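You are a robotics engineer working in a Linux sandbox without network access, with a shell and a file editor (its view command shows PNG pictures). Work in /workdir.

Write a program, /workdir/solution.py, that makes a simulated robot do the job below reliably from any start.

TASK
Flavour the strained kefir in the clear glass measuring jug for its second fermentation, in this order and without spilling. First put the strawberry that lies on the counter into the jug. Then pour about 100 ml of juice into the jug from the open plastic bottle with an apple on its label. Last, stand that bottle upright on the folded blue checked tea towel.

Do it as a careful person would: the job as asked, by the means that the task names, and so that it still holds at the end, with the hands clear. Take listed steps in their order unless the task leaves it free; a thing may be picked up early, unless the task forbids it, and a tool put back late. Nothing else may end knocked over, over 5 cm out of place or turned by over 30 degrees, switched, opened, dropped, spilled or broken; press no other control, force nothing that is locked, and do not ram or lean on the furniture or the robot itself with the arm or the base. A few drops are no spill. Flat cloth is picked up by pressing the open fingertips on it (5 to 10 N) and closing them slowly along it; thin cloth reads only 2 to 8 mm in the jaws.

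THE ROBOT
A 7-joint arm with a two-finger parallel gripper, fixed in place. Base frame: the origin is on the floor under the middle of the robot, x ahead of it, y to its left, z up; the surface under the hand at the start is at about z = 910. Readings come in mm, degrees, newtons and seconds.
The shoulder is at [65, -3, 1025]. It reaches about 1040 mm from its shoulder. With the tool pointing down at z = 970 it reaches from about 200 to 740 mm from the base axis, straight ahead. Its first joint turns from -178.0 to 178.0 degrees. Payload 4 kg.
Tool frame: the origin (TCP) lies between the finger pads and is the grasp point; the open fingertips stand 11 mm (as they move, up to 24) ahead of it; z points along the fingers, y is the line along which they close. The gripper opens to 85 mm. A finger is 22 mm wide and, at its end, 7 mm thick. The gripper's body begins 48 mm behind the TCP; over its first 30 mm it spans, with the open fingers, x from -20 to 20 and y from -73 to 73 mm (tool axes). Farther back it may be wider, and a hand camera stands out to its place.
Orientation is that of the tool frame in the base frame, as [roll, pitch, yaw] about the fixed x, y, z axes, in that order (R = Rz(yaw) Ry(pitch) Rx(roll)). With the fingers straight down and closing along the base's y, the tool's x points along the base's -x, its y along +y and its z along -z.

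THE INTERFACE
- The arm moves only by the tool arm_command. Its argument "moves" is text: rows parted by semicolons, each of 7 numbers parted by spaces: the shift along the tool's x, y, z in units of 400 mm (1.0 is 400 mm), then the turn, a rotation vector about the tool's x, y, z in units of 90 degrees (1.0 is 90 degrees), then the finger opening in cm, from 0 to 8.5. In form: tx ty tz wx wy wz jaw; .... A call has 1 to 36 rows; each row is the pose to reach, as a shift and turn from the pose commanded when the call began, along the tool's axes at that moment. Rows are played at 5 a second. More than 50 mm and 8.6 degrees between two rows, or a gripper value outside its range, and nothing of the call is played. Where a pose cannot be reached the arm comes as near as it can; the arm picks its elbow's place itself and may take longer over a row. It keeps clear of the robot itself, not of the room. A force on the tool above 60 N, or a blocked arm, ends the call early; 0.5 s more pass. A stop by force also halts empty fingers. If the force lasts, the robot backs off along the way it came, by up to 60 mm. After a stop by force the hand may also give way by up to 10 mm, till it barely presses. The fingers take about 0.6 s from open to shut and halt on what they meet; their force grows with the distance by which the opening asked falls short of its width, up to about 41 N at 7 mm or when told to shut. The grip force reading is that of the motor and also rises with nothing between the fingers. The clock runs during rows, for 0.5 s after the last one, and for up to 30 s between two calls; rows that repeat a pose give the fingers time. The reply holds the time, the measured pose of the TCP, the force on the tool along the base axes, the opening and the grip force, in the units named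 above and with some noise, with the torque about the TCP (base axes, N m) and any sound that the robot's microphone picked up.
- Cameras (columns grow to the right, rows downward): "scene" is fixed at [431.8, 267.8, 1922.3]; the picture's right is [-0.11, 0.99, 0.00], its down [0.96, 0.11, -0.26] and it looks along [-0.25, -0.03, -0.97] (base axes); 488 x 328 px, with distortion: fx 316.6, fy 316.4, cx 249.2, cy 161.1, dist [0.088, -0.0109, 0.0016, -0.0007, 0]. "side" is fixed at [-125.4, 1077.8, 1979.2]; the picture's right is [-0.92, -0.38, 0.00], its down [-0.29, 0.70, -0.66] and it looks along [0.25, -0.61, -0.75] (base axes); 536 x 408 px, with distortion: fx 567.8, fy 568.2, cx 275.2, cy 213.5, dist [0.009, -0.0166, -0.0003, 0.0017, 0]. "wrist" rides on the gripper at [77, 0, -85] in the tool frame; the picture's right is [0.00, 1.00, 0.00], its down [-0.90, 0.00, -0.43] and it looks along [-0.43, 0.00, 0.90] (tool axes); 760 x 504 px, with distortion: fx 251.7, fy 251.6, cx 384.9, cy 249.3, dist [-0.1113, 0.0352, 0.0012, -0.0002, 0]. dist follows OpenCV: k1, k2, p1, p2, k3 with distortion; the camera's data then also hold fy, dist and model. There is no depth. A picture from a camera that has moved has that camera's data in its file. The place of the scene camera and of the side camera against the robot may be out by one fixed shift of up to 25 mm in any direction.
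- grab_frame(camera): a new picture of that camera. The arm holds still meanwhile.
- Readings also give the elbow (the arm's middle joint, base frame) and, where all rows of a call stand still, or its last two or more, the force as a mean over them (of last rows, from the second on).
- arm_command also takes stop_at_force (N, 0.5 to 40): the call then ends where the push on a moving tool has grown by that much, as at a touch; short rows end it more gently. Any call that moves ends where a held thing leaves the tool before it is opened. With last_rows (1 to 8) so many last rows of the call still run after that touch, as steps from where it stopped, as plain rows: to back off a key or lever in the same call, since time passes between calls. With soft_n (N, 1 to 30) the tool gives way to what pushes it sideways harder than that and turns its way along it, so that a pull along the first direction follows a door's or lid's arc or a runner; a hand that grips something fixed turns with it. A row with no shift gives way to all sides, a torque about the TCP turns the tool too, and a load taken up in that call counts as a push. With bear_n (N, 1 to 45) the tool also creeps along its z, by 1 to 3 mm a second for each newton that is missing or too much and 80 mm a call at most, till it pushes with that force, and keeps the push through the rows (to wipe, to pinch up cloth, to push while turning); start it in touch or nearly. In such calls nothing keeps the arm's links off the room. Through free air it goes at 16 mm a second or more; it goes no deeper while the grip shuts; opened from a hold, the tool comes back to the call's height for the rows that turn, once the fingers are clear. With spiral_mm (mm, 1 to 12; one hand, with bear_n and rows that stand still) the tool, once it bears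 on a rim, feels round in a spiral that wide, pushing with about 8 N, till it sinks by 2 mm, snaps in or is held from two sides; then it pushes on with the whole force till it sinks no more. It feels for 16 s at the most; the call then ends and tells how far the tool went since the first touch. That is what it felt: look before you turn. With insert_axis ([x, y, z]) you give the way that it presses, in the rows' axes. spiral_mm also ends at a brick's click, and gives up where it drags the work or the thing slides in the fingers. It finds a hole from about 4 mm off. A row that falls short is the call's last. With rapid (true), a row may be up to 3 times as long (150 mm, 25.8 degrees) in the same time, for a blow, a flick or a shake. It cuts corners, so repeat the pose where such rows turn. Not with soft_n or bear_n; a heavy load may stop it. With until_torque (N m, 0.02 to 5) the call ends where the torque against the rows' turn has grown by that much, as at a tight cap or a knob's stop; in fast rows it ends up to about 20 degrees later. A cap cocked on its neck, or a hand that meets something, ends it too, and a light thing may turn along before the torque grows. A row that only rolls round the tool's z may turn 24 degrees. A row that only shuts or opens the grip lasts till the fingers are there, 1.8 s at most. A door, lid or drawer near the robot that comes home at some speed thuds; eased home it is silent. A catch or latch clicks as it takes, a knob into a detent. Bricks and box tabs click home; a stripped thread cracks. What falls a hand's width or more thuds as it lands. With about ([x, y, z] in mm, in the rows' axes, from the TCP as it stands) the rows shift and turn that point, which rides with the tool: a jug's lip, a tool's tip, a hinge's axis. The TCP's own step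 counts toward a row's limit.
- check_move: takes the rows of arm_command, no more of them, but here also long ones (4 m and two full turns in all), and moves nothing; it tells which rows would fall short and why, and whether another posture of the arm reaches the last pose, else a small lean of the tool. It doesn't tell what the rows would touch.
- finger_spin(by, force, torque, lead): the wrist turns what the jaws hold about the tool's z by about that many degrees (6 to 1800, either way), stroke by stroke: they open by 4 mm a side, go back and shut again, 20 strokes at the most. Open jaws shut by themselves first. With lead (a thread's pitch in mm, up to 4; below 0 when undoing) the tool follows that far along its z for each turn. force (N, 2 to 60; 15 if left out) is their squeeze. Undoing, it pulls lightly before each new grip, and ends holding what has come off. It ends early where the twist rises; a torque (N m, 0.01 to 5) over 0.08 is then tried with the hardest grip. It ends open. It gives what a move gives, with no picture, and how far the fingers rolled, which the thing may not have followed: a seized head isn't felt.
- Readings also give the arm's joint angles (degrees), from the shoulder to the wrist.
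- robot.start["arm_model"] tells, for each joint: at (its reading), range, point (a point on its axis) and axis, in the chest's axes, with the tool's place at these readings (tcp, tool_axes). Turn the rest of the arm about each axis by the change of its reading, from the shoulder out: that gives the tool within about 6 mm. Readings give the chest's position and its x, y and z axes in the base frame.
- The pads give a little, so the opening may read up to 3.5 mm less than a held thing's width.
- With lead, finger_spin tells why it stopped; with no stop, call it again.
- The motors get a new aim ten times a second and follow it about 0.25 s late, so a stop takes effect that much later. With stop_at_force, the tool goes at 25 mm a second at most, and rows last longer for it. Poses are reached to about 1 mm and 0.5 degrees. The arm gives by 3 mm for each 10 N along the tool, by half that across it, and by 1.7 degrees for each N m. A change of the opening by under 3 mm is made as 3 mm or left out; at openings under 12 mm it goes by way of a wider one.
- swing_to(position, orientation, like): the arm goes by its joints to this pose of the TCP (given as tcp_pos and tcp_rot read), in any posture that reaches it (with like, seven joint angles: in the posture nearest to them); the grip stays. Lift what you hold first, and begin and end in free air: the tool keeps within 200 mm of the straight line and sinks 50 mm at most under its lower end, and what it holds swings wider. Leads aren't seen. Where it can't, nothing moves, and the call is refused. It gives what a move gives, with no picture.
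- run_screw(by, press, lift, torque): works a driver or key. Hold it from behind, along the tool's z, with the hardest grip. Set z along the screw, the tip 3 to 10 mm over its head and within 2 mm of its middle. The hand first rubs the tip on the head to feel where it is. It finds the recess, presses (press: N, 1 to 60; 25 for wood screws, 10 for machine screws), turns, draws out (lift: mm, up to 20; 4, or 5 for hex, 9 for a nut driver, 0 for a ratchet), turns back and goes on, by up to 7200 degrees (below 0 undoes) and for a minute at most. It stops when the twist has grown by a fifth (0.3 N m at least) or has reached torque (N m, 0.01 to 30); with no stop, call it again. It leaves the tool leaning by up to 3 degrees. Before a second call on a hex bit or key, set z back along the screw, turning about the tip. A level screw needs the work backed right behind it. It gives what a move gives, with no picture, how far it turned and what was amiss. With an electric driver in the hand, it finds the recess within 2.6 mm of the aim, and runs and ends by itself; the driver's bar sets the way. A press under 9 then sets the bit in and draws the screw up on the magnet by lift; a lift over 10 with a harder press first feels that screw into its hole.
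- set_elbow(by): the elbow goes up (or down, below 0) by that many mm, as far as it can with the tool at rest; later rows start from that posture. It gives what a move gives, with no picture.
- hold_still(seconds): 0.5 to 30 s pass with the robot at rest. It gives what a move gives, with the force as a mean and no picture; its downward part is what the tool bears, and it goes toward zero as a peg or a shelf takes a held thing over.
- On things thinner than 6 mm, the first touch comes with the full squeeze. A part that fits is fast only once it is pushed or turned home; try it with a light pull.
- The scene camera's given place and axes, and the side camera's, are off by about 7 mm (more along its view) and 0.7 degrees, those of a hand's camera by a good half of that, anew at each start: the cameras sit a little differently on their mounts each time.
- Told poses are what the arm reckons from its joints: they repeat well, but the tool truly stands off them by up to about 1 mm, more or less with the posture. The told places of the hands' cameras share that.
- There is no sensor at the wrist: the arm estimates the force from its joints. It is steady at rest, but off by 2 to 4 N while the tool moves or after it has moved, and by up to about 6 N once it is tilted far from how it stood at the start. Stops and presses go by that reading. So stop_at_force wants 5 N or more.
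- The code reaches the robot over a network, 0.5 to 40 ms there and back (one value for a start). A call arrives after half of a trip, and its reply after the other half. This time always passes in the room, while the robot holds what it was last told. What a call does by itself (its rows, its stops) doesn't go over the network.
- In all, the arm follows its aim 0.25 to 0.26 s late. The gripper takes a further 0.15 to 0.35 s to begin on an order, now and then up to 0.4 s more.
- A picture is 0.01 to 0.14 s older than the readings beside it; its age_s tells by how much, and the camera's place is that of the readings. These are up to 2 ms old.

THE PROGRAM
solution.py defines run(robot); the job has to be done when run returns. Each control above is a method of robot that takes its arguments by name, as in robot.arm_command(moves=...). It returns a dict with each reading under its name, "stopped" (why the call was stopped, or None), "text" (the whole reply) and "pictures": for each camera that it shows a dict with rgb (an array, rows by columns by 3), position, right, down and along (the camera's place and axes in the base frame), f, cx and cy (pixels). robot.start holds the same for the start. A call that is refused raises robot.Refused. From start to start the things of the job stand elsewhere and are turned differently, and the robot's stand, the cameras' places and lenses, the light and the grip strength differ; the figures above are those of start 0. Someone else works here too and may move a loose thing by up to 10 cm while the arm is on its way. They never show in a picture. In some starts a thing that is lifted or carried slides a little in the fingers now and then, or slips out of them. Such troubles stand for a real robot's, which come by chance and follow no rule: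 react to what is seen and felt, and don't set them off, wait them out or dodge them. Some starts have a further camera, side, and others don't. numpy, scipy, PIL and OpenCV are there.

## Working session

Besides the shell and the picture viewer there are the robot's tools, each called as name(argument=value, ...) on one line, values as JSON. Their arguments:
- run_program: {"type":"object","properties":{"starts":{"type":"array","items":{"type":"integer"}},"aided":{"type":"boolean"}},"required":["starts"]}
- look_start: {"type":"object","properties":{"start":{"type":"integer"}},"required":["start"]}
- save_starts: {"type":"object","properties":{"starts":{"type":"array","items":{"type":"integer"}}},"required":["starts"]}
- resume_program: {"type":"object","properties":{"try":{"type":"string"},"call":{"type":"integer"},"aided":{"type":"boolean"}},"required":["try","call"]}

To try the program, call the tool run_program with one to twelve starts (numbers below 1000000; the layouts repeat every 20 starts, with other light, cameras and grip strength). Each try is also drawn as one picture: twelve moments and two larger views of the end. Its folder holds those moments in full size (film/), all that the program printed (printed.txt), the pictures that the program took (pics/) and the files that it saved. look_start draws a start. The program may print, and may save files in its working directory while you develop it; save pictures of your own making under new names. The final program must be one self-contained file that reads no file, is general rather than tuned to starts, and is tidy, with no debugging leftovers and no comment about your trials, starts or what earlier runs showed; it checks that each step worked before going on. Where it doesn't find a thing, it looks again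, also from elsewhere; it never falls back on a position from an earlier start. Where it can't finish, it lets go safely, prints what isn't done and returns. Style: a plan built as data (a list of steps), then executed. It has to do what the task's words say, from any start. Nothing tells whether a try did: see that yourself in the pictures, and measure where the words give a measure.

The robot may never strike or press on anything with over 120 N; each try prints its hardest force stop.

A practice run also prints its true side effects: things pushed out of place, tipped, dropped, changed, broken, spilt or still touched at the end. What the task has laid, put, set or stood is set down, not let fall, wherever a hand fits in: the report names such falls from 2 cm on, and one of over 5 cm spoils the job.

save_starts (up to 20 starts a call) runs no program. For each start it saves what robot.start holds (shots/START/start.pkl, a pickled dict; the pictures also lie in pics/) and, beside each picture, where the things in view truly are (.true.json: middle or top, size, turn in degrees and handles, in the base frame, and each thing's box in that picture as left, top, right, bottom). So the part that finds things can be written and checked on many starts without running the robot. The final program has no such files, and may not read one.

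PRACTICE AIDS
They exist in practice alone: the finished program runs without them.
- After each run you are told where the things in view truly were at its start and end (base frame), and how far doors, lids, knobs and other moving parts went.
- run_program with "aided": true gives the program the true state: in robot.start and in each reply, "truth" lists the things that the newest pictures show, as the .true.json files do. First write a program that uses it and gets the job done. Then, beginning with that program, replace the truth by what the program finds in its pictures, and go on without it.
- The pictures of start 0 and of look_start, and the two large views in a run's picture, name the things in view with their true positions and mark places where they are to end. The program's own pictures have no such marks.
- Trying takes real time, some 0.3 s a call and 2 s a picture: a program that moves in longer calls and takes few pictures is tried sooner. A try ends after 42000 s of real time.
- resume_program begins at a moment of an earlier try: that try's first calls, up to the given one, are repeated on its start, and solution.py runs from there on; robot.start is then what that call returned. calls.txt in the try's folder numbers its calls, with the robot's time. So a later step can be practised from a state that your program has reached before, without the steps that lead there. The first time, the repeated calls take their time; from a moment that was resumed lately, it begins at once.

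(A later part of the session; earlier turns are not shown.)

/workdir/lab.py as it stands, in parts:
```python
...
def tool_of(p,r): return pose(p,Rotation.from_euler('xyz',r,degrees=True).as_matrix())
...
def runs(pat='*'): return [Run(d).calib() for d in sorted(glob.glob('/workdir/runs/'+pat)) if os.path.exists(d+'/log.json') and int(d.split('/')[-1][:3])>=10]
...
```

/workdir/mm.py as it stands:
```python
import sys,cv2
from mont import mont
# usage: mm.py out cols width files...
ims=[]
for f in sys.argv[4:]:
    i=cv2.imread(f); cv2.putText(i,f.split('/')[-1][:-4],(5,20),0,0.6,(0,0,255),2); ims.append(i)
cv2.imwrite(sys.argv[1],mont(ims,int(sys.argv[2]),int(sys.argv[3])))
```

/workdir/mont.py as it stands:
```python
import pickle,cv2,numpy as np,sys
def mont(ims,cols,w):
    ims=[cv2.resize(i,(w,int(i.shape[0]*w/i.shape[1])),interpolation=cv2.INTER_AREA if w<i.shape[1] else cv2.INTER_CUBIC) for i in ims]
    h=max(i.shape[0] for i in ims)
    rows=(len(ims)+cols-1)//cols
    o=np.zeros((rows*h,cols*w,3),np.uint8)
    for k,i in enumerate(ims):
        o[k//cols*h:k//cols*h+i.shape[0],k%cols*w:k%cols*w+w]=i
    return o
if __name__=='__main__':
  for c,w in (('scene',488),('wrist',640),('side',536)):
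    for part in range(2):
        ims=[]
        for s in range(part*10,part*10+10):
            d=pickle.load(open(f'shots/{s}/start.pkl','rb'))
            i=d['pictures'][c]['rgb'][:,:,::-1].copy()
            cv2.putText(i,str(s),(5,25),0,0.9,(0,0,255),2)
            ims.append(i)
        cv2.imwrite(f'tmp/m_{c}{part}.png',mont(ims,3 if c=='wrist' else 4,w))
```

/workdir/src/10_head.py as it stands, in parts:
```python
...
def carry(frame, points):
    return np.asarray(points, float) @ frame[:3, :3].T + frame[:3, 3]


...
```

```bash
cd /workdir && ls runs/013_start1 runs/013_start1/pics | head -40; cat runs/013_start1/printed.txt | cut -c1-200 | head -60; cat runs/012_start1/printed.txt | cut -c1-200 | head -60
```

```text
runs/013_start1:
calls.txt
film
film.png
log.json
pics
printed.txt
solution.py

runs/013_start1/pics:
119_wrist.json
119_wrist.png
127_wrist.json
127_wrist.png
133_wrist.json
133_wrist.png
1 arm_c _run/_run_code/_run_module_as_main t 144.1 [592.7, -60.2, 1000.1] F [-2.1, -0.9, 0.4] w 85.1 0.0 q [-16, 20, 6, 135, 40, -44, -20]
2 arm_c set_jaw/_run/_run_code t 145.4 [592.6, -60.2, 1000.6] F [-2.46, 0.63, 0.73] w 68.5 24.4 q [-16, 19, 6, 136, 40, -44, -20]
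3 PIC 0 _run _run_code _run_module_as_main
   INHAND  [28.3, 0.4, 0.0] 0 68.5 24.4
   TRUTH apple juice bottle [605.0, -59.0, 1026.0] -> [606.0, -59.0, 1040.0] 7.0 0
4 arm_c _run/_run_code/_run_module_as_main t 146.9 [593.3, -60.2, 1020.3] F [-1.3, 0.7, -6.9] w 68.0 23.9 q [-17, 16, 5, 134, 43, -40, -24]
   INHAND 20 [23.3, 0.4, 2.7] 0 68.0 23.9
   TRUTH apple juice bottle [606.0, -59.0, 1040.0] -> [605.0, -59.0, 1060.0] 7.0 0
5 arm_c _run/_run_code/_run_module_as_main t 148.4 [592.6, -60.1, 1039.7] F [-2.6, 0.0, -6.1] w 68.0 23.7 q [-18, 13, 3, 132, 47, -36, -29]
   INHAND 40 [23.7, 0.5, 2.2] 0 68.0 23.7
   TRUTH apple juice bottle [605.0, -59.0, 1060.0] -> [605.0, -59.0, 1080.0] 7.0 0
6 arm_c _run/_run_code/_run_module_as_main t 149.9 [593.0, -60.6, 1060.1] F [-1.8, 1.1, -6.1] w 68.0 23.9 q [-19, 10, 2, 130, 52, -33, -35]
   INHAND 60 [23.2, -0.1, 2.1] 0 68.0 23.9
   TRUTH apple juice bottle [605.0, -59.0, 1080.0] -> [606.0, -59.0, 1100.0] 7.0 0
7 arm_c _run/_run_code/_run_module_as_main t 151.4 [593.5, -60.8, 1079.7] F [-2.2, 0.6, -7.9] w 68.0 23.5 q [-20, 8, 1, 128, 58, -30, -42]
   INHAND 80 [23.8, -0.2, 2.4] 0 68.0 23.5
   TRUTH apple juice bottle [606.0, -59.0, 1100.0] -> [605.0, -59.0, 1120.0] 7.0 0
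8 arm_c _run/_run_code/_run_module_as_main t 152.9 [592.9, -60.7, 1099.9] F [-2.7, 1.3, -7.4] w 68.0 23.6 q [-20, 5, 0, 126, 66, -28, -50]
   INHAND 100 [23.4, -0.1, 2.1] 0 68.0 23.6
   TRUTH apple juice bottle [605.0, -59.0, 1120.0] -> [605.0, -59.0, 1145.0] 7.0 0
9 arm_c _run/_run_code/_run_module_as_main t 154.8 [593.0, -60.4, 1124.6] F [-1.3, 1.1, -7.0] w 68.0 23.8 q [-21, 3, 0, 123, 76, -26, -62]
   INHAND 125 [23.6, 0.1, 1.8] 0 68.0 23.8
10 PIC 1 _run _run_code _run_module_as_main
   TRUTH apple juice bottle [605.0, -59.0, 1145.0] -> [605.0, -59.0, 1085.0] 7.0 0
11 arm_c _run/_run_code/_run_module_as_main t 156.3 [592.5, -60.9, 1064.6] F [-1.5, 0.2, -5.9] w 68.0 23.8 q [-19, 9, 2, 130, 54, -32, -36]
   INHAND 65 [23.9, -0.3, 2.3] 0 68.0 23.8
   TRUTH apple juice bottle [605.0, -59.0, 1085.0] -> [605.0, -59.0, 1186.0] 7.0 0
12 arm_c _run/_run_code/_run_module_as_main t 158.2 [593.0, -60.2, 1166.0] F [-1.6, 0.6, -7.3] w 68.0 23.7 q [-21, -1, -1, 118, 93, -25, -80]
   INHAND 165 [23.3, 0.4, 2.1] 0 68.0 23.7
   TRUTH apple juice bottle [605.0, -59.0, 1186.0] -> [605.0, -59.0, 1085.0] 7.0 0
13 arm_c _run/_run_code/_run_module_as_main t 160.3 [592.9, -60.5, 1064.7] F [-1.6, 0.2, -6.4] w 68.0 24.0 q [-20, 10, 1, 130, 53, -32, -35]
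   INHAND 65 [23.6, 0.1, 2.1] 0 68.0 24.0
   TRUTH apple juice bottle [605.0, -59.0, 1085.0] -> [605.0, -59.0, 1185.0] 7.0 0
14 arm_c _run/_run_code/_run_module_as_main t 162.2 [592.3, -60.8, 1164.9] F [-3.1, 1.0, -6.8] w 68.0 23.8 q [-22, -1, -1, 118, 93, -25, -80]
   INHAND 165 [23.7, -0.1, 2.8] 0 68.0 23.8
15 PIC 2 _run _run_code _run_module_as_main
CPU 0.180639848



                                                                                                                                                                                                        
1 arm_c set_jaw/_run/_run_code t 143.9 [592.0, -60.1, 1032.0] F [-2.56, 1.25, -0.18] w 74.4 0.9 q [-16, 14, 6, 133, 46, -38, -27]
2 hold_ wait/_run/_run_code t 144.9 [592.0, -60.2, 1031.7] F [-2.16, 1.71, 0.62] w 74.4 1.3 q [-16, 14, 6, 133, 46, -38, -27]
3 arm_c set_jaw/_run/_run_code t 146.0 [591.9, -60.4, 1032.1] F [-2.46, 1.54, 0.79] w 70.4 13.1 q [-15, 14, 6, 133, 46, -38, -27]
4 hold_ wait/_run/_run_code t 147.0 [591.9, -60.4, 1032.1] F [-2.58, 1.01, 0.08] w 70.4 13.0 q [-15, 14, 6, 133, 46, -38, -27]
5 arm_c set_jaw/_run/_run_code t 148.1 [592.0, -60.4, 1032.3] F [-2.6, 1.16, 0.27] w 69.1 21.5 q [-15, 14, 6, 133, 46, -38, -27]
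6 hold_ wait/_run/_run_code t 149.1 [591.9, -60.4, 1032.3] F [-2.96, 2.09, 2.3] w 69.1 21.1 q [-15, 14, 6, 133, 46, -38, -27]
7 arm_c set_jaw/_run/_run_code t 149.8 [592.0, -60.4, 1032.3] F [-2.94, 2.11, 2.42] w 69.1 21.7 q [-15, 14, 6, 133, 46, -38, -27]
8 hold_ wait/_run/_run_code t 150.8 [592.0, -60.4, 1032.3] F [-2.92, 2.11, 2.41] w 69.1 21.0 q [-15, 14, 6, 133, 46, -38, -27]
9 arm_c set_jaw/_run/_run_code t 151.5 [592.0, -60.4, 1032.3] F [-2.94, 2.1, 2.42] w 69.1 21.6 q [-15, 14, 6, 133, 46, -38, -27]
10 hold_ wait/_run/_run_code t 152.5 [592.0, -60.4, 1032.3] F [-2.92, 2.11, 2.43] w 69.1 21.8 q [-15, 14, 6, 133, 46, -38, -27]
11 arm_c set_jaw/_run/_run_code t 153.2 [592.0, -60.4, 1032.3] F [-2.91, 2.11, 2.39] w 69.1 21.2 q [-15, 14, 6, 133, 46, -38, -27]
12 hold_ wait/_run/_run_code t 154.2 [592.0, -60.4, 1032.3] F [-2.9, 2.13, 2.41] w 69.1 22.3 q [-15, 14, 6, 133, 46, -38, -27]
13 arm_c set_jaw/_run/_run_code t 154.9 [592.0, -60.4, 1032.3] F [-2.89, 2.1, 2.39] w 69.1 21.3 q [-15, 14, 6, 133, 46, -38, -27]
14 hold_ wait/_run/_run_code t 155.9 [592.0, -60.4, 1032.3] F [-2.87, 2.1, 2.4] w 69.1 21.6 q [-15, 14, 6, 133, 46, -38, -27]
15 PIC 0 _run _run_code _run_module_as_main
   INHAND  [0.9, 0.3, 14.1] 1 69.1 21.6
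   TRUTH apple juice bottle [605.0, -59.0, 1027.0] -> [605.0, -59.0, 1036.0] 7.0 1
16 arm_c _run/_run_code/_run_module_as_main t 157.1 [592.2, -60.9, 1041.6] F [-1.1, 0.8, -7.0] w 68.8 20.9 q [-16, 13, 6, 132, 48, -36, -30]
17 hold_ wait/_run/_run_code t 158.1 [592.4, -60.7, 1041.8] F [-1.09, 0.77, -7.04] w 68.8 20.4 q [-16, 13, 6, 132, 48, -36, -30]
   INHAND  [0.8, 0.0, 14.9] 1 68.8 20.4
   TRUTH apple juice bottle [606.0, -59.0, 1036.0] -> [610.0, -58.0, 1112.0] 7.0 3
18 arm_c _run/_run_code/_run_module_as_main t 160.2 [592.6, -60.0, 1158.0] F [-2.2, 0.1, -7.3] w 67.2 24.2 q [-19, 0, 2, 119, 89, -24, -76]
19 PIC 1 _run _run_code _run_module_as_main
   HOLD [-136.7, -1.4, 89.1] level None err [-3.0, -1.9, -0.6] tilt 0 3
   INHAND  [-33.8, 0.2, 35.8] 3 67.2 24.2
   TRUTH apple juice bottle [610.0, -58.0, 1112.0] -> [283.0, 220.0, 1136.0] 78.0 45
20 arm_c carry_to/_run/_run_code t 167.6 [314.3, 199.0, 1174.5] F [0.0, -0.2, -6.6] w 67.2 23.8 q [-8, 2, 4, 109, 126, -98, -112]
21 PIC 2 _run _run_code _run_module_as_main
   HOLD [-151.6, -1.3, 108.1] level None err [-8.1, -1.7, 18.4] tilt 46 45
   INHAND  [-33.8, -0.1, 42.0] 45 67.2 23.8
   TRUTH apple juice bottle [283.0, 220.0, 1136.0] -> [297.0, 253.0, 1059.0] 83.0 69
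22 arm_c _run/_run_code/_run_module_as_main t 170.3 [339.9, 225.2, 1076.5] F [-0.1, 0.4, -7.6] w 67.2 24.4 q [-9, 29, 3, 121, 116, -96, -99]
23 PIC 3 _run _run_code _run_module_as_main
   HOLD [-145.2, -1.3, 111.2] level None err [-16.9, -2.0, 12.3] tilt 70 69
   INHAND  [-36.7, 0.3, 39.7] 69 67.2 24.4
24 hold_ wait/_run/_run_code t 173.9 [339.9, 225.2, 1076.7] F [0.03, 0.21, -7.56] w 67.2 23.9 q [-9, 29, 3, 121, 116, -96, -99]
25 PIC 4 _run _run_code _run_module_as_main
   HOLD [-145.1, -1.3, 110.9] level None err [-16.7, -2.1, 12.0] tilt 70 69
   INHAND  [-36.7, 0.4, 39.7] 69 67.2 23.9
CPU 0.6656292429999999



                                                                                                                                                                                                        
```

```bash
cd /workdir && python3 fake.py 2>&1 | tail -30
```

```text
0 t=316 cpu=2.3 m=16 look 2(26) straw 9(98) jug 2(100) look 20(21) bottl 12(14) look 21(21) bottl 10(14) look 21(21) bottl 10(14) look 21(21) bottl 10(14) look 21(21) Trying to pick up the bottle: the fingers did not close on the bottle's faces.|Trying to pick up the bottle: the fingers did not close on the bottle's faces.|Trying to pick up the bottle: the fingers 
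1 t=267 cpu=2.3 m=14 look 10(30) straw 2(123) jug 1(102) look 11(27) bottl 20(14) look 13(27) bottl 20(14) look 13(27) bottl 20(14) look 13(27) bottl 20(14) look 13(27) Trying to pick up the bottle: the fingers did not close on the bottle's faces.|Trying to pick up the bottle: the fingers did not close on the bottle's faces.|Trying to pick up the bottle: the fingers 
2 t=169 cpu=2.2 m=14 look 3(23) straw 2(200) jug 2(91) look 3(26) bottl 12(8) look 1(26) bottl 12(8) look 1(26) bottl 12(8) look 1(26) bottl 12(8) look 1(26) Trying to pick up the bottle: the fingers did not close on the bottle's faces.|Trying to pick up the bottle: the fingers did not close on the bottle's faces.|Trying to pick up the bottle: the fingers 
3 t=255 cpu=2.3 m=14 look 2(29) straw 24(64) jug 1(102) look 3(27) bottl 4(18) look 3(27) bottl 4(18) look 3(27) bottl 4(18) look 3(27) bottl 4(18) look 3(27) Trying to pick up the bottle: the fingers did not close on the bottle's faces.|Trying to pick up the bottle: the fingers did not close on the bottle's faces.|Trying to pick up the bottle: the fingers 
4 t=241 cpu=2.2 m=10 look 2(30) straw 1(157) jug 5(85) look 10(27) bottl 21(12) look 10(27) bottl 21(12) look 10(27) bottl 21(12) look 10(27) bottl 21(12) look 10(27) Trying to pick up the bottle: the fingers did not close on the bottle's faces.|Trying to pick up the bottle: the fingers did not close on the bottle's faces.|Trying to pick up the bottle: the fingers 
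5 t=262 cpu=2.1 m=16 look 1(29) straw 3(161) jug 1(102) look 6(27) bottl 13(12) look 7(27) bottl 13(12) look 7(27) bottl 13(12) look 7(27) bottl 13(12) look 7(27) Trying to pick up the bottle: the fingers did not close on the bottle's faces.|Trying to pick up the bottle: the fingers did not close on the bottle's faces.|Trying to pick up the bottle: the fingers 
6 t=349 cpu=2.5 m=12 look 2(27) straw 20(55) jug 2(104) look 14(26) bottl 7(14) look 14(26) bottl 7(14) look 14(26) bottl 7(14) look 14(26) bottl 7(14) look 14(26) Trying to pick up the bottle: the fingers did not close on the bottle's faces.|Trying to pick up the bottle: the fingers did not close on the bottle's faces.|Trying to pick up the bottle: the fingers 
7 t=331 cpu=3.1 m=17 look 2(29) straw 1(169) jug 1(93) look 11(27) bottl 11(18) look 13(27) bottl 10(18) look 13(27) bottl 10(18) look 13(27) bottl 10(18) look 13(27) Trying to pick up the bottle: the fingers did not close on the bottle's faces.|Trying to pick up the bottle: the fingers did not close on the bottle's faces.|Trying to pick up the bottle: the fingers 
8 t=322 cpu=2.3 m=14 look 47(18) straw 67(5) jug 1(99) look 11(25) bottl 6(16) look 13(25) bottl 6(16) look 13(25) bottl 6(16) look 13(25) bottl 6(16) look 13(25) Trying to pick up the bottle: the fingers did not close on the bottle's faces.|Trying to pick up the bottle: the fingers did not close on the bottle's faces.|Trying to pick up the bottle: the fingers 
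9 t=269 cpu=1.5 m=15 look 31(23) straw 80(4) jug 5(85) look 3(27) bottl 46(6) look 3(27) bottl 46(6) look 3(27) bottl 46(6) look 3(27) bottl 46(6) look 3(27) Trying to pick up the bottle: the fingers did not close on the bottle's faces.|Trying to pick up the bottle: the fingers did not close on the bottle's faces.|Trying to pick up the bottle: the fingers 
10 t=257 cpu=2.0 m=17 look 2(30) straw 22(110) jug 25(16) look 5(27) bottl 4(17) look 6(27) bottl 4(17) look 6(27) bottl 4(17) look 6(27) bottl 4(17) look 6(27) Trying to pick up the bottle: the fingers did not close on the bottle's faces.|Trying to pick up the bottle: the fingers did not close on the bottle's faces.|Trying to pick up the bottle: the fingers 
11 t=279 cpu=2.2 m=16 look 31(21) straw 54(14) jug 1(96) look 12(25) bottl 21(12) look 12(25) bottl 20(12) look 12(25) bottl 20(12) look 12(25) bottl 20(12) look 12(25) Trying to pick up the bottle: the fingers did not close on the bottle's faces.|Trying to pick up the bottle: the fingers did not close on the bottle's faces.|Trying to pick up the bottle: the fingers 
12 t=272 cpu=2.3 m=10 look 3(29) straw 1(182) jug 9(80) look 5(27) bottl 5(18) look 6(27) bottl 5(18) look 6(27) bottl 5(18) look 6(27) bottl 5(18) look 6(27) Trying to pick up the bottle: the fingers did not close on the bottle's faces.|Trying to pick up the bottle: the fingers did not close on the bottle's faces.|Trying to pick up the bottle: the fingers 
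13 t=257 cpu=2.3 m=14 look 1(29) straw 2(170) jug 10(78) look 11(26) bottl 4(18) look 12(26) bottl 4(18) look 12(26) bottl 4(18) look 12(26) bottl 4(18) look 12(26) Trying to pick up the bottle: the fingers did not close on the bottle's faces.|Trying to pick up the bottle: the fingers did not close on the bottle's faces.|Trying to pick up the bottle: the fingers 
14 t=203 cpu=2.1 m=18 look 2(30) straw 5(142) jug 1(88) look 3(27) bottl 6(9) look 2(27) bottl 6(9) look 2(27) bottl 6(9) look 2(27) bottl 6(9) look 2(27) Trying to pick up the bottle: the fingers did not close on the bottle's faces.|Trying to pick up the bottle: the fingers did not close on the bottle's faces.|Trying to pick up the bottle: the fingers 
15 t=347 cpu=2.5 m=10 look 11(25) straw 3(133) jug 25(18) look 13(26) bottl 35(8) look 14(26) bottl 35(8) look 14(26) bottl 35(8) look 14(26) bottl 35(8) look 14(26) Trying to pick up the bottle: the fingers did not close on the bottle's faces.|Trying to pick up the bottle: the fingers did not close on the bottle's faces.|Trying to pick up the bottle: the fingers 
16 t=248 cpu=1.6 m=4 look 3(21) straw 2(147) jug 1(92) look 11(26) bottl 82(2) look 12(26) bottl 80(2) look 12(26) bottl 80(2) look 12(26) bottl 80(2) look 12(26) Trying to pick up the bottle: the fingers did not close on the bottle's faces.|Trying to pick up the bottle: the fingers did not close on the bottle's faces.|Trying to pick up the bottle: the fingers 
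17 t=272 cpu=2.3 m=17 look 2(30) straw 2(185) jug 1(99) look 3(27) bottl 5(18) look 4(27) bottl 5(18) look 4(27) bottl 5(18) look 4(27) bottl 5(18) look 4(27) Trying to pick up the bottle: the fingers did not close on the bottle's faces.|Trying to pick up the bottle: the fingers did not close on the bottle's faces.|Trying to pick up the bottle: the fingers 
18 t=211 cpu=2.3 m=13 look 2(30) straw 39(36) jug 20(30) look 2(27) bottl 6(18) look 2(27) bottl 6(18) look 2(27) bottl 6(18) look 2(27) bottl 6(18) look 2(27) Trying to pick up the bottle: the fingers did not close on the bottle's faces.|Trying to pick up the bottle: the fingers did not close on the bottle's faces.|Trying to pick up the bottle: the fingers 
19 t=325 cpu=2.3 m=17 look 10(30) straw 33(46) jug 1(99) look 11(27) bottl 11(14) look 14(27) bottl 11(14) look 14(27) bottl 11(14) look 14(27) bottl 11(14) look 14(27) Trying to pick up the bottle: the fingers did not close on the bottle's faces.|Trying to pick up the bottle: the fingers did not close on the bottle's faces.|Trying to pick up the bottle: the fingers 
```

```bash
cd /workdir && cat fake.py; python3 mm.py tmp/a.png 2 760 runs/013_start1/pics/119_wrist.png runs/013_start1/pics/127_wrist.png $(ls runs/010_start16/pics/*wrist.png | sed -n '20p;21p') $(ls runs/010_start0/pics/*wrist.png | sed -n '20p;23p')
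```

```text
"""kinematic stand-in for the robot, to try the planner offline"""
import pickle,json,sys,time,io,contextlib,glob
for _f in sorted(glob.glob('/workdir/src/*.py')): exec(compile(open(_f).read(),_f,'exec'))
np.set_printoptions(precision=0,suppress=True,linewidth=200)
NAMES={'strawberry':'strawberry','jug':'glass measuring jug','bottle':'apple juice bottle','towel':'folded tea towel'}
W={}
class View:
    def __init__(s,*a): pass
def calibrate(*a): pass
def truth(n): return W[n]
FINDERS={n:(lambda views,patch,n=n: truth(n)) for n in FINDERS}
def find_jug(v,p,r): return truth('jug')
def track_bottle(v,near): return truth('bottle')
class Hold:
    def __init__(s,view,tool,bottle): s.pose=np.linalg.inv(tool)@bottle; s.n=0
    def follow(s,*a): pass
    def level(s,*a): return W['level']-W['job'].weighed/5
class Fake:
    class Refused(Exception): pass
    def __init__(s,k,jitter=None):
        s.start=pickle.load(open(f'/workdir/shots/{k}/start.pkl','rb')); s.m=Kinematics(s.start); s.q=np.array(s.start['joint angles']); s.t=0; s.jaw=85; s.margin=99
        T={t['name']:t for t in json.load(open(f'/workdir/shots/{k}/pics/000_scene.true.json'))['things']}
        for n in NAMES:
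            t=T[NAMES[n]]; p=np.array(t['centre'],float); p[2]=910
            if n=='jug': p-=16*heading(t['yaw'])
            W[n]=Thing(p,t['yaw'])
        W['level']=110+k*2; s.ml=0
        if jitter: jitter(W)
    def rep(s,text='',stopped=None):
        T=s.m.forward(s.q)[0]; s.margin=min(s.margin,s.m.margin(s.q)); job=W['job']
        if job.carried=='strawberry': W['strawberry']=Thing(T[:3,3]*(1,1,0)+910*UP,0)
        if job.hold: B=T@job.hold.pose; W['bottle']=Thing(B[:3,3],bearing(B[:3,0]))
        w=68 if s.jaw==62 else max(s.jaw,32)
        return {'stopped':stopped,'text':text,'clock':s.t,'tcp_pos':T[:3,3],'tcp_rot':Rotation.from_matrix(T[:3,:3]).as_euler('xyz',degrees=True),'joint angles':s.q,'grip_force':5*(w>s.jaw),'gripper_width':w,'mean force':[0,0,s.ml/98],'pictures':s.start['pictures']}
    def grab_frame(s,camera): return s.rep()
    def hold_still(s,seconds):
        s.t+=seconds+.5; job=W['job']
        if job.hold:
            tilt=np.degrees(np.arccos((s.m.forward(s.q)[0]@job.hold.pose)[2,2].clip(-1,1))); s.ml+=max(0,(tilt-onset_tilt(W['level']))*30-s.ml)*.15
        return s.rep()
    def swing_to(s,position,orientation,like): s.t+=abs(s.q-like).max()/18+.5; s.q=np.array(like); return s.rep()
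    def arm_command(s,moves,**kw):
        T=s.m.forward(s.q)[0]; job=W['job']
        for r in moves.split(';'):
            v=np.array(r.split(),float); s.jaw=round(v[6]*10,2); s.t+=.2
            G=T@pose(v[:3]*400,Rotation.from_rotvec(v[3:6]*90,degrees=True).as_matrix())
            q=s.m.follow([G],s.q)
            if q is None: print('SHORT'); return s.rep('out of reach')
            s.q=q[0]; s.margin=min(s.margin,s.m.margin(s.q))
            if 'stop_at_force' in kw and job.hold and (G@job.hold.pose)[2,3]<927: return s.rep(stopped='force')
        s.t+=.5; return s.rep()
_i=Job.__init__
def _init(s,r): _i(s,r); W['job']=s
Job.__init__=_init
_ch=cheapest; OUT=[]
def cheapest(o,p):
    c=_ch(o,p); OUT.append('%s %.0f(%d)'%(p.split()[-1][:5],c[1].cost,sum(x is not None for x in o.values()))); return c
def trial(k,jitter=None):
    f=Fake(k,jitter); OUT.clear(); t=time.time(); b=io.StringIO()
    with contextlib.redirect_stdout(b): run(f)
    print(k,'t=%.0f cpu=%.1f m=%.0f'%(f.t,time.time()-t,f.margin),*OUT[:12],b.getvalue().replace('\n','|').replace('the strawberry and about ','').split(' ml of')[0][:200],flush=True)
if __name__=='__main__':
    for k in (map(int,sys.argv[1:]) if len(sys.argv)>1 else range(20)): trial(k)
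```

View /workdir/tmp/a.png

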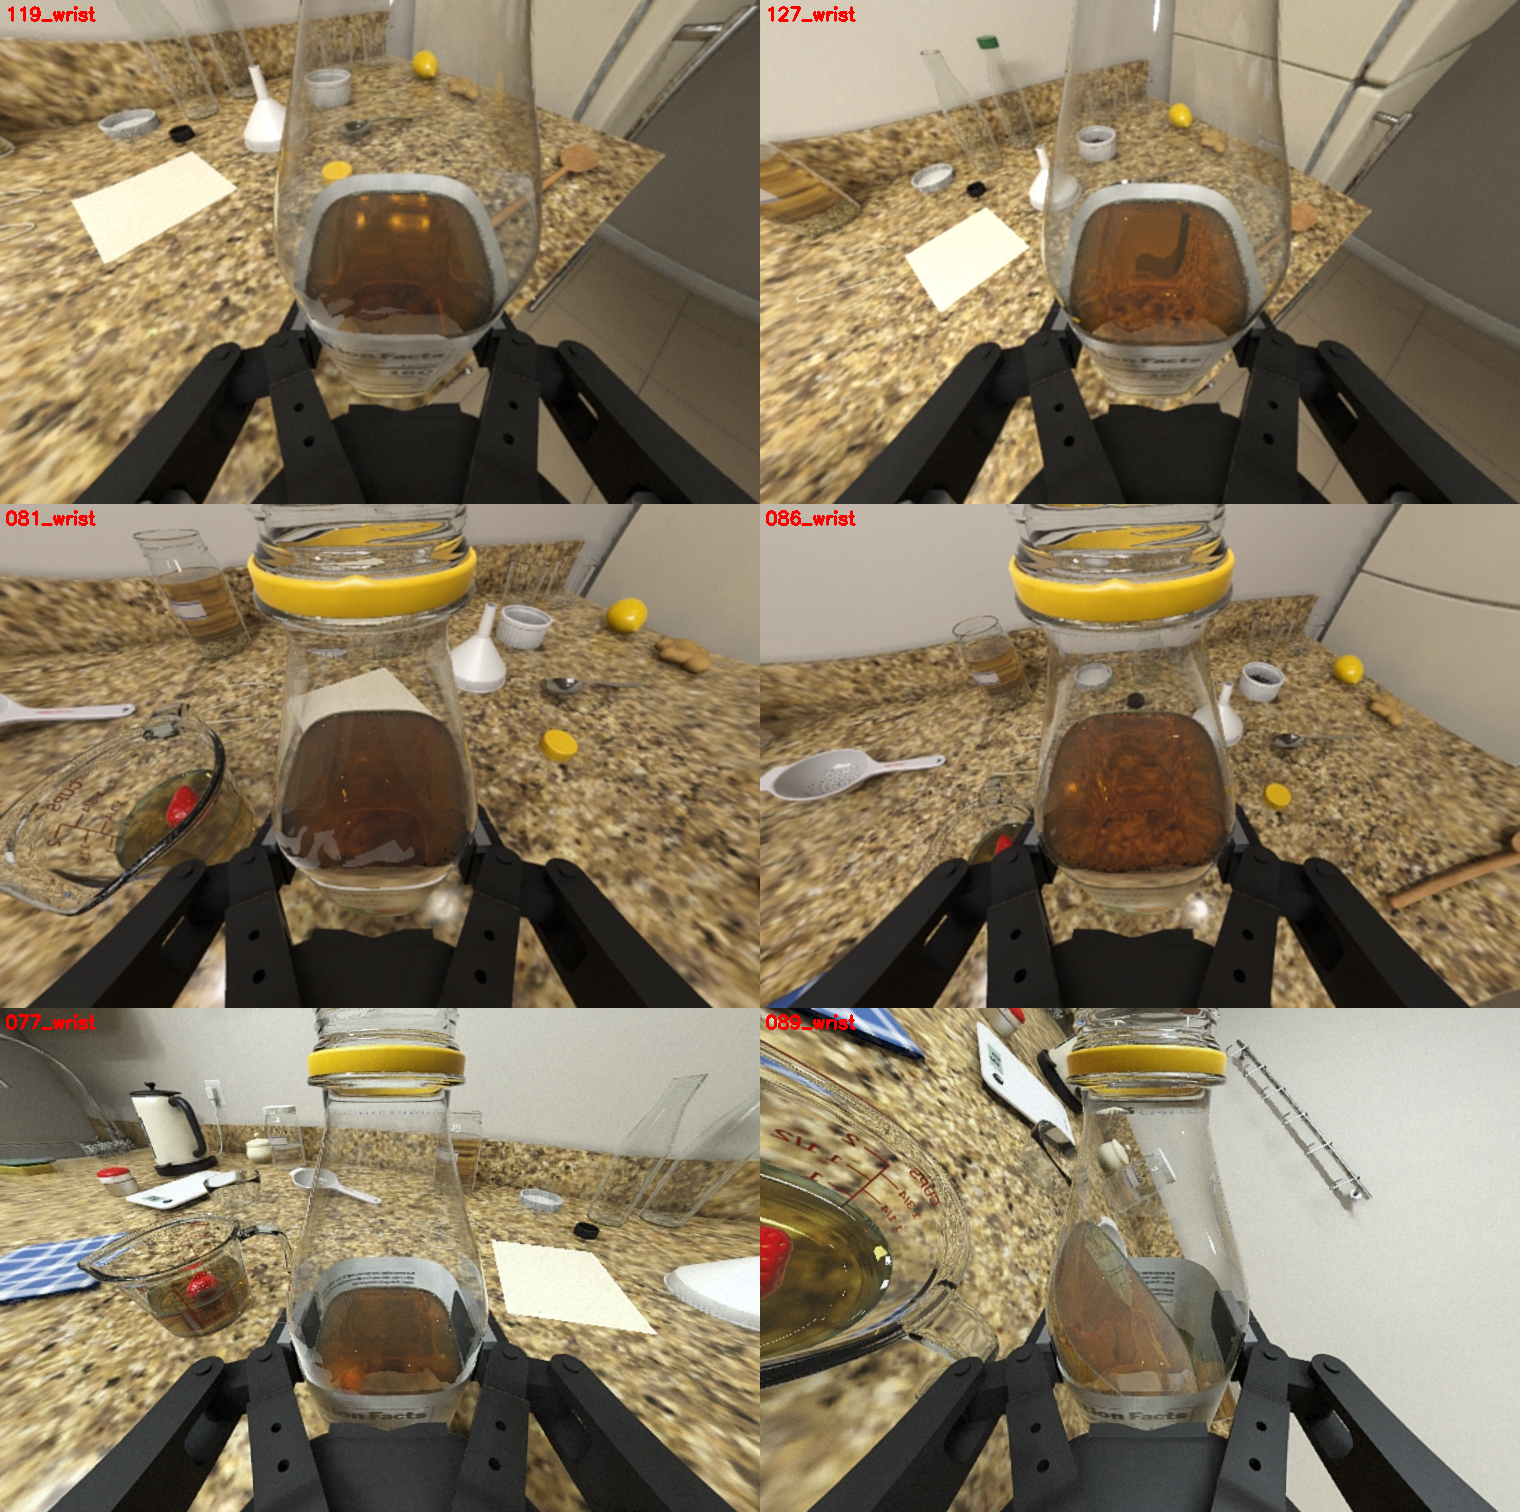

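```bash
cd /workdir && cat > tmp/t6.py <<'E'
import sys; sys.path.insert(0,'/workdir')
from lab import *
for r in runs('01[01]*'):
    print(r.d)
    for i,l in enumerate(r.log):
        if l.get('carried')=='bottle' or l.get('held') is not None:
            t=l['truth']['apple juice bottle']; T=tool_of(l['tcp'],l['rot'])
            print(i,l['n'],l['who'][:2],'apple juice bottle' in l['now'],carry(np.linalg.inv(T),t['centre']),t['tilt'],'pitch %.0f'%np.degrees(np.arcsin(-T[2,2])))
E
python3 tmp/t6.py; grep -nE "^[0-9]+ (arm_c|hold)" runs/010_start8/printed.txt | sed -E 's/ q \[[^]]*\]//' | sed -n '18,80p' | cut -c1-170
```

```text
/workdir/runs/010_start0
18 63 ['grasp_bottle', '<module>'] True [-4.5 -0.   3.3] 0 pitch 10
19 67 ['grasp_bottle', '<module>'] True [-5.2 -0.3  2.9] 0 pitch 10
20 69 ['peek', 'pour'] True [-4.8  0.2  2.8] 40 pitch 30
21 72 ['pour', '<module>'] True [-5.5 -0.1  3.3] 60 pitch 5
22 129 ['pour', '<module>'] True [-10.3   0.1   3.9] 1 pitch 10
23 131 ['peek', 'stand_bottle'] True [-9.9  0.5  3.5] 41 pitch 30
24 133 ['stand_bottle', '<module>'] True [-9.4  0.2  4.1] 1 pitch 10
/workdir/runs/010_start16
18 65 ['grasp_bottle', '<module>'] True [-0.6 -0.2 12.6] 0 pitch 26
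19 69 ['grasp_bottle', '<module>'] True [-0.5 -0.2 12.3] 0 pitch 26
20 71 ['peek', 'pour'] True [ 0.3 -0.7 12.9] 40 pitch 42
21 74 ['pour', '<module>'] True [-0.8  0.2 12.4] 60 pitch 13
22 122 ['pour', '<module>'] True [-0.5 -0.3 12.6] 2 pitch 26
23 124 ['peek', 'stand_bottle'] True [ 0.1 -0.6 12.5] 39 pitch 42
24 126 ['stand_bottle', '<module>'] True [-0.5 -0.3 12.9] 3 pitch 26
/workdir/runs/010_start8
18 59 ['grasp_bottle', '<module>'] True [-5.5  0.2  3.3] 1 pitch 10
19 63 ['grasp_bottle', '<module>'] True [-18.5  -0.5   3.7] 0 pitch 10
20 65 ['peek', 'pour'] True [-22.9  -0.2   8.4] 39 pitch 30
21 68 ['pour', '<module>'] True [-22.5  -0.1   9.4] 59 pitch 5
22 126 ['pour', '<module>'] True [-23.1  -0.4   9.8] 1 pitch 10
23 128 ['peek', 'stand_bottle'] True [-23.2  -0.   13.8] 42 pitch 30
24 130 ['stand_bottle', '<module>'] True [-23.    0.1  13.4] 3 pitch 10
/workdir/runs/011_start1
23 98 ['take_bottle', '_run_code'] True [-31.1   1.1  31.1] 0 pitch 27
24 100 ['peek', 'pour'] True [-34.    1.8  39.3] 42 pitch 30
25 102 ['pour', '_run_code'] True [-31.1  17.   56. ] 49 pitch 8
/workdir/runs/011_start9
60:50 arm_c ['grasp_bottle'] t 71.1 [354.4, -451.5, 1142.1] F [-1.04, -1.26, -3.18] w 84.7 0.1
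62:52 arm_c ['grasp_bottle'] t 72.8 [354.5, -451.5, 1052.0] F [-1.0, 0.6, -3.1] w 84.7 0.0
64:54 arm_c ['grasp_bottle'] t 74.2 [400.4, -440.5, 1042.1] F [-1.6, 1.4, -4.1] w 84.7 0.0
66:56 arm_c ['grasp_bottle'] t 75.6 [446.8, -429.9, 1032.0] F [-0.6, 1.5, -5.6] w 84.7 0.0
68:58 arm_c ['set_jaw', 'grasp_bottle', '<module>'] t 77.2 [446.7, -430.3, 1033.0] F [-0.69, 1.69, -4.59] w 67.6 30.1
70:60 arm_c ['grasp_bottle'] t 78.9 [446.6, -430.1, 1045.7] F [-0.4, -0.9, -9.8] w 67.6 28.6
72:61 arm_c ['grasp_bottle'] t 81.0 [446.8, -430.5, 1157.2] F [-1.6, -0.4, -9.5] w 68.0 25.5
73:62 hold_ ['wait', 'grasp_bottle', '<module>'] t 82.5 [446.8, -430.6, 1156.9] F [-1.67, -0.51, -9.37] w 68.0 25.0
77:64 arm_c ['peek', 'pour'] t 86.8 [411.1, -286.4, 1153.0] F [-0.8, 1.4, -9.2] w 68.0 26.1
80:66 arm_c ['pour'] t 93.0 [570.4, -277.0, 1092.8] F [0.5, 1.3, -6.7] w 68.0 26.1
82:67 arm_c ['pour'] t 95.5 [564.1, -264.0, 1073.1] F [-0.2, 0.2, -8.2] w 68.0 26.7
85:69 arm_c ['meter', 'pour'] t 96.4 [566.1, -266.6, 1071.1] F [-2.1, 0.4, -9.3] w 68.4 26.4
86:70 hold_ ['wait', 'meter', 'pour'] t 97.4 [566.1, -266.5, 1071.5] F [-2.13, 0.49, -9.29] w 68.0 26.7
87:71 hold_ ['wait', 'meter', 'pour'] t 98.4 [566.1, -266.5, 1071.4] F [-2.14, 0.49, -9.27] w 68.4 26.8
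88:72 hold_ ['wait', 'meter', 'pour'] t 99.4 [566.1, -266.5, 1071.4] F [-2.15, 0.49, -9.28] w 68.4 27.1
89:73 arm_c ['meter', 'pour'] t 100.1 [566.7, -267.8, 1070.4] F [-2.1, -0.4, -9.1] w 68.4 26.8
90:74 hold_ ['wait', 'meter', 'pour'] t 101.1 [566.6, -267.5, 1070.6] F [-2.05, -0.42, -9.05] w 68.4 26.6
91:75 hold_ ['wait', 'meter', 'pour'] t 102.1 [566.6, -267.5, 1070.5] F [-2.04, -0.43, -9.07] w 68.4 27.0
92:76 hold_ ['wait', 'meter', 'pour'] t 103.1 [566.6, -267.5, 1070.5] F [-2.03, -0.44, -9.07] w 68.4 26.5
93:77 arm_c ['meter', 'pour'] t 103.8 [567.1, -269.0, 1070.9] F [-3.0, 0.0, -9.2] w 68.4 27.4
94:78 hold_ ['wait', 'meter', 'pour'] t 104.8 [567.1, -268.9, 1071.3] F [-3.04, 0.09, -9.26] w 68.4 27.2
95:79 hold_ ['wait', 'meter', 'pour'] t 105.9 [567.1, -268.9, 1071.2] F [-3.04, 0.11, -9.26] w 68.4 26.9
96:80 hold_ ['wait', 'meter', 'pour'] t 106.9 [567.1, -268.9, 1071.2] F [-3.02, 0.1, -9.27] w 68.4 27.2
97:81 arm_c ['meter', 'pour'] t 107.6 [567.3, -269.2, 1071.6] F [-1.9, -0.6, -10.9] w 68.4 27.2
98:82 hold_ ['wait', 'meter', 'pour'] t 108.6 [567.4, -269.2, 1071.6] F [-1.75, -1.23, -11.05] w 68.4 27.3
99:83 hold_ ['wait', 'meter', 'pour'] t 109.6 [567.4, -269.2, 1071.6] F [-1.76, -1.22, -11.04] w 68.4 26.5
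100:84 hold_ ['wait', 'meter', 'pour'] t 110.6 [567.4, -269.2, 1071.6] F [-1.77, -1.23, -11.05] w 68.0 27.0
101:85 arm_c ['meter', 'pour'] t 111.3 [567.7, -270.5, 1071.6] F [-1.2, -0.6, -10.0] w 68.4 27.3
102:86 hold_ ['wait', 'meter', 'pour'] t 112.3 [567.7, -270.3, 1072.0] F [-1.18, -0.44, -9.89] w 68.4 27.3
103:87 hold_ ['wait', 'meter', 'pour'] t 113.3 [567.7, -270.3, 1071.9] F [-1.19, -0.44, -9.89] w 68.4 27.0
104:88 hold_ ['wait', 'meter', 'pour'] t 114.3 [567.7, -270.3, 1071.9] F [-1.19, -0.46, -9.88] w 68.0 27.0
105:89 arm_c ['meter', 'pour'] t 115.0 [567.9, -270.4, 1072.0] F [-0.9, 0.3, -10.1] w 68.4 26.5
106:90 hold_ ['wait', 'meter', 'pour'] t 116.0 [567.9, -270.4, 1071.9] F [-0.95, 0.21, -10.08] w 68.4 26.5
107:91 hold_ ['wait', 'meter', 'pour'] t 117.0 [567.9, -270.4, 1072.0] F [-0.96, 0.21, -10.08] w 68.0 26.3
108:92 hold_ ['wait', 'meter', 'pour'] t 118.0 [567.9, -270.4, 1071.9] F [-0.94, 0.2, -10.08] w 68.4 27.0
109:93 arm_c ['meter', 'pour'] t 118.8 [568.2, -271.7, 1071.8] F [2.0, -1.1, -10.3] w 68.4 27.3
110:94 hold_ ['wait', 'meter', 'pour'] t 119.8 [568.1, -271.5, 1071.9] F [1.93, -1.03, -10.17] w 68.0 26.6
111:95 hold_ ['wait', 'meter', 'pour'] t 120.8 [568.1, -271.5, 1071.8] F [1.9, -1.04, -10.17] w 68.4 26.9
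112:96 hold_ ['wait', 'meter', 'pour'] t 121.8 [568.1, -271.5, 1071.9] F [1.91, -1.04, -10.18] w 68.0 26.6
113:97 arm_c ['meter', 'pour'] t 122.5 [568.3, -271.7, 1070.5] F [0.4, -1.2, -8.6] w 68.4 26.7
114:98 hold_ ['wait', 'meter', 'pour'] t 123.5 [568.3, -271.7, 1070.9] F [0.36, -1.2, -8.4] w 68.4 27.6
115:99 hold_ ['wait', 'meter', 'pour'] t 124.5 [568.3, -271.7, 1070.8] F [0.36, -1.22, -8.39] w 68.4 26.6
116:100 hold_ ['wait', 'meter', 'pour'] t 125.5 [568.3, -271.7, 1070.8] F [0.39, -1.22, -8.38] w 68.0 27.1
117:101 arm_c ['meter', 'pour'] t 126.2 [568.3, -271.8, 1069.3] F [-0.8, 0.5, -8.0] w 68.4 26.5
118:102 hold_ ['wait', 'meter', 'pour'] t 127.2 [568.3, -271.9, 1069.7] F [-0.92, 0.48, -7.88] w 68.4 26.8
119:103 hold_ ['wait', 'meter', 'pour'] t 128.2 [568.3, -271.9, 1069.7] F [-0.92, 0.45, -7.88] w 68.0 26.7
120:104 hold_ ['wait', 'meter', 'pour'] t 129.2 [568.3, -271.9, 1069.7] F [-0.93, 0.46, -7.89] w 68.4 27.2
121:105 arm_c ['meter', 'pour'] t 129.9 [568.5, -271.9, 1069.6] F [-0.9, 1.1, -8.9] w 68.4 26.8
122:106 hold_ ['wait', 'meter', 'pour'] t 130.9 [568.5, -272.0, 1069.6] F [-0.82, 1.11, -8.82] w 68.4 26.7
123:107 hold_ ['wait', 'meter', 'pour'] t 132.0 [568.5, -272.0, 1069.7] F [-0.8, 1.1, -8.77] w 68.4 26.5
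124:108 hold_ ['wait', 'meter', 'pour'] t 133.0 [568.5, -272.0, 1069.7] F [-0.81, 1.11, -8.73] w 68.4 27.2
125:109 hold_ ['wait', 'meter', 'pour'] t 134.0 [568.5, -272.0, 1069.7] F [-0.8, 1.09, -8.69] w 68.4 26.8
126:110 arm_c ['meter', 'pour'] t 134.7 [568.8, -272.0, 1070.4] F [-0.2, -0.2, -9.5] w 68.4 26.4
128:111 hold_ ['wait', 'meter', 'pour'] t 135.7 [568.8, -272.1, 1070.3] F [-0.12, -0.17, -9.35] w 68.4 27.1
129:112 hold_ ['wait', 'meter', 'pour'] t 136.7 [568.8, -272.1, 1070.4] F [-0.14, -0.16, -9.2] w 68.4 27.0
130:113 hold_ ['wait', 'meter', 'pour'] t 137.7 [568.8, -272.1, 1070.4] F [-0.14, -0.16, -9.08] w 68.4 26.4
131:114 hold_ ['wait', 'meter', 'pour'] t 138.7 [568.8, -272.1, 1070.4] F [-0.14, -0.17, -9.0] w 68.4 27.2
132:115 hold_ ['wait', 'meter', 'pour'] t 139.8 [568.8, -272.1, 1070.4] F [-0.14, -0.18, -8.92] w 68.4 27.2
133:116 hold_ ['wait', 'meter', 'pour'] t 140.8 [568.8, -272.1, 1070.4] F [-0.14, -0.17, -8.88] w 68.4 26.6
134:117 hold_ ['wait', 'meter', 'pour'] t 141.8 [568.8, -272.1, 1070.4] F [-0.15, -0.19, -8.83] w 68.4 26.5
135:118 hold_ ['wait', 'meter', 'pour'] t 142.8 [568.8, -272.1, 1070.4] F [-0.15, -0.19, -8.8] w 68.4 27.1
136:119 hold_ ['wait', 'meter', 'pour'] t 143.8 [568.8, -272.1, 1070.4] F [-0.14, -0.19, -8.77] w 68.4 26.4
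137:120 hold_ ['wait', 'meter', 'pour'] t 144.8 [568.8, -272.1, 1070.4] F [-0.15, -0.19, -8.74] w 68.4 27.2
```

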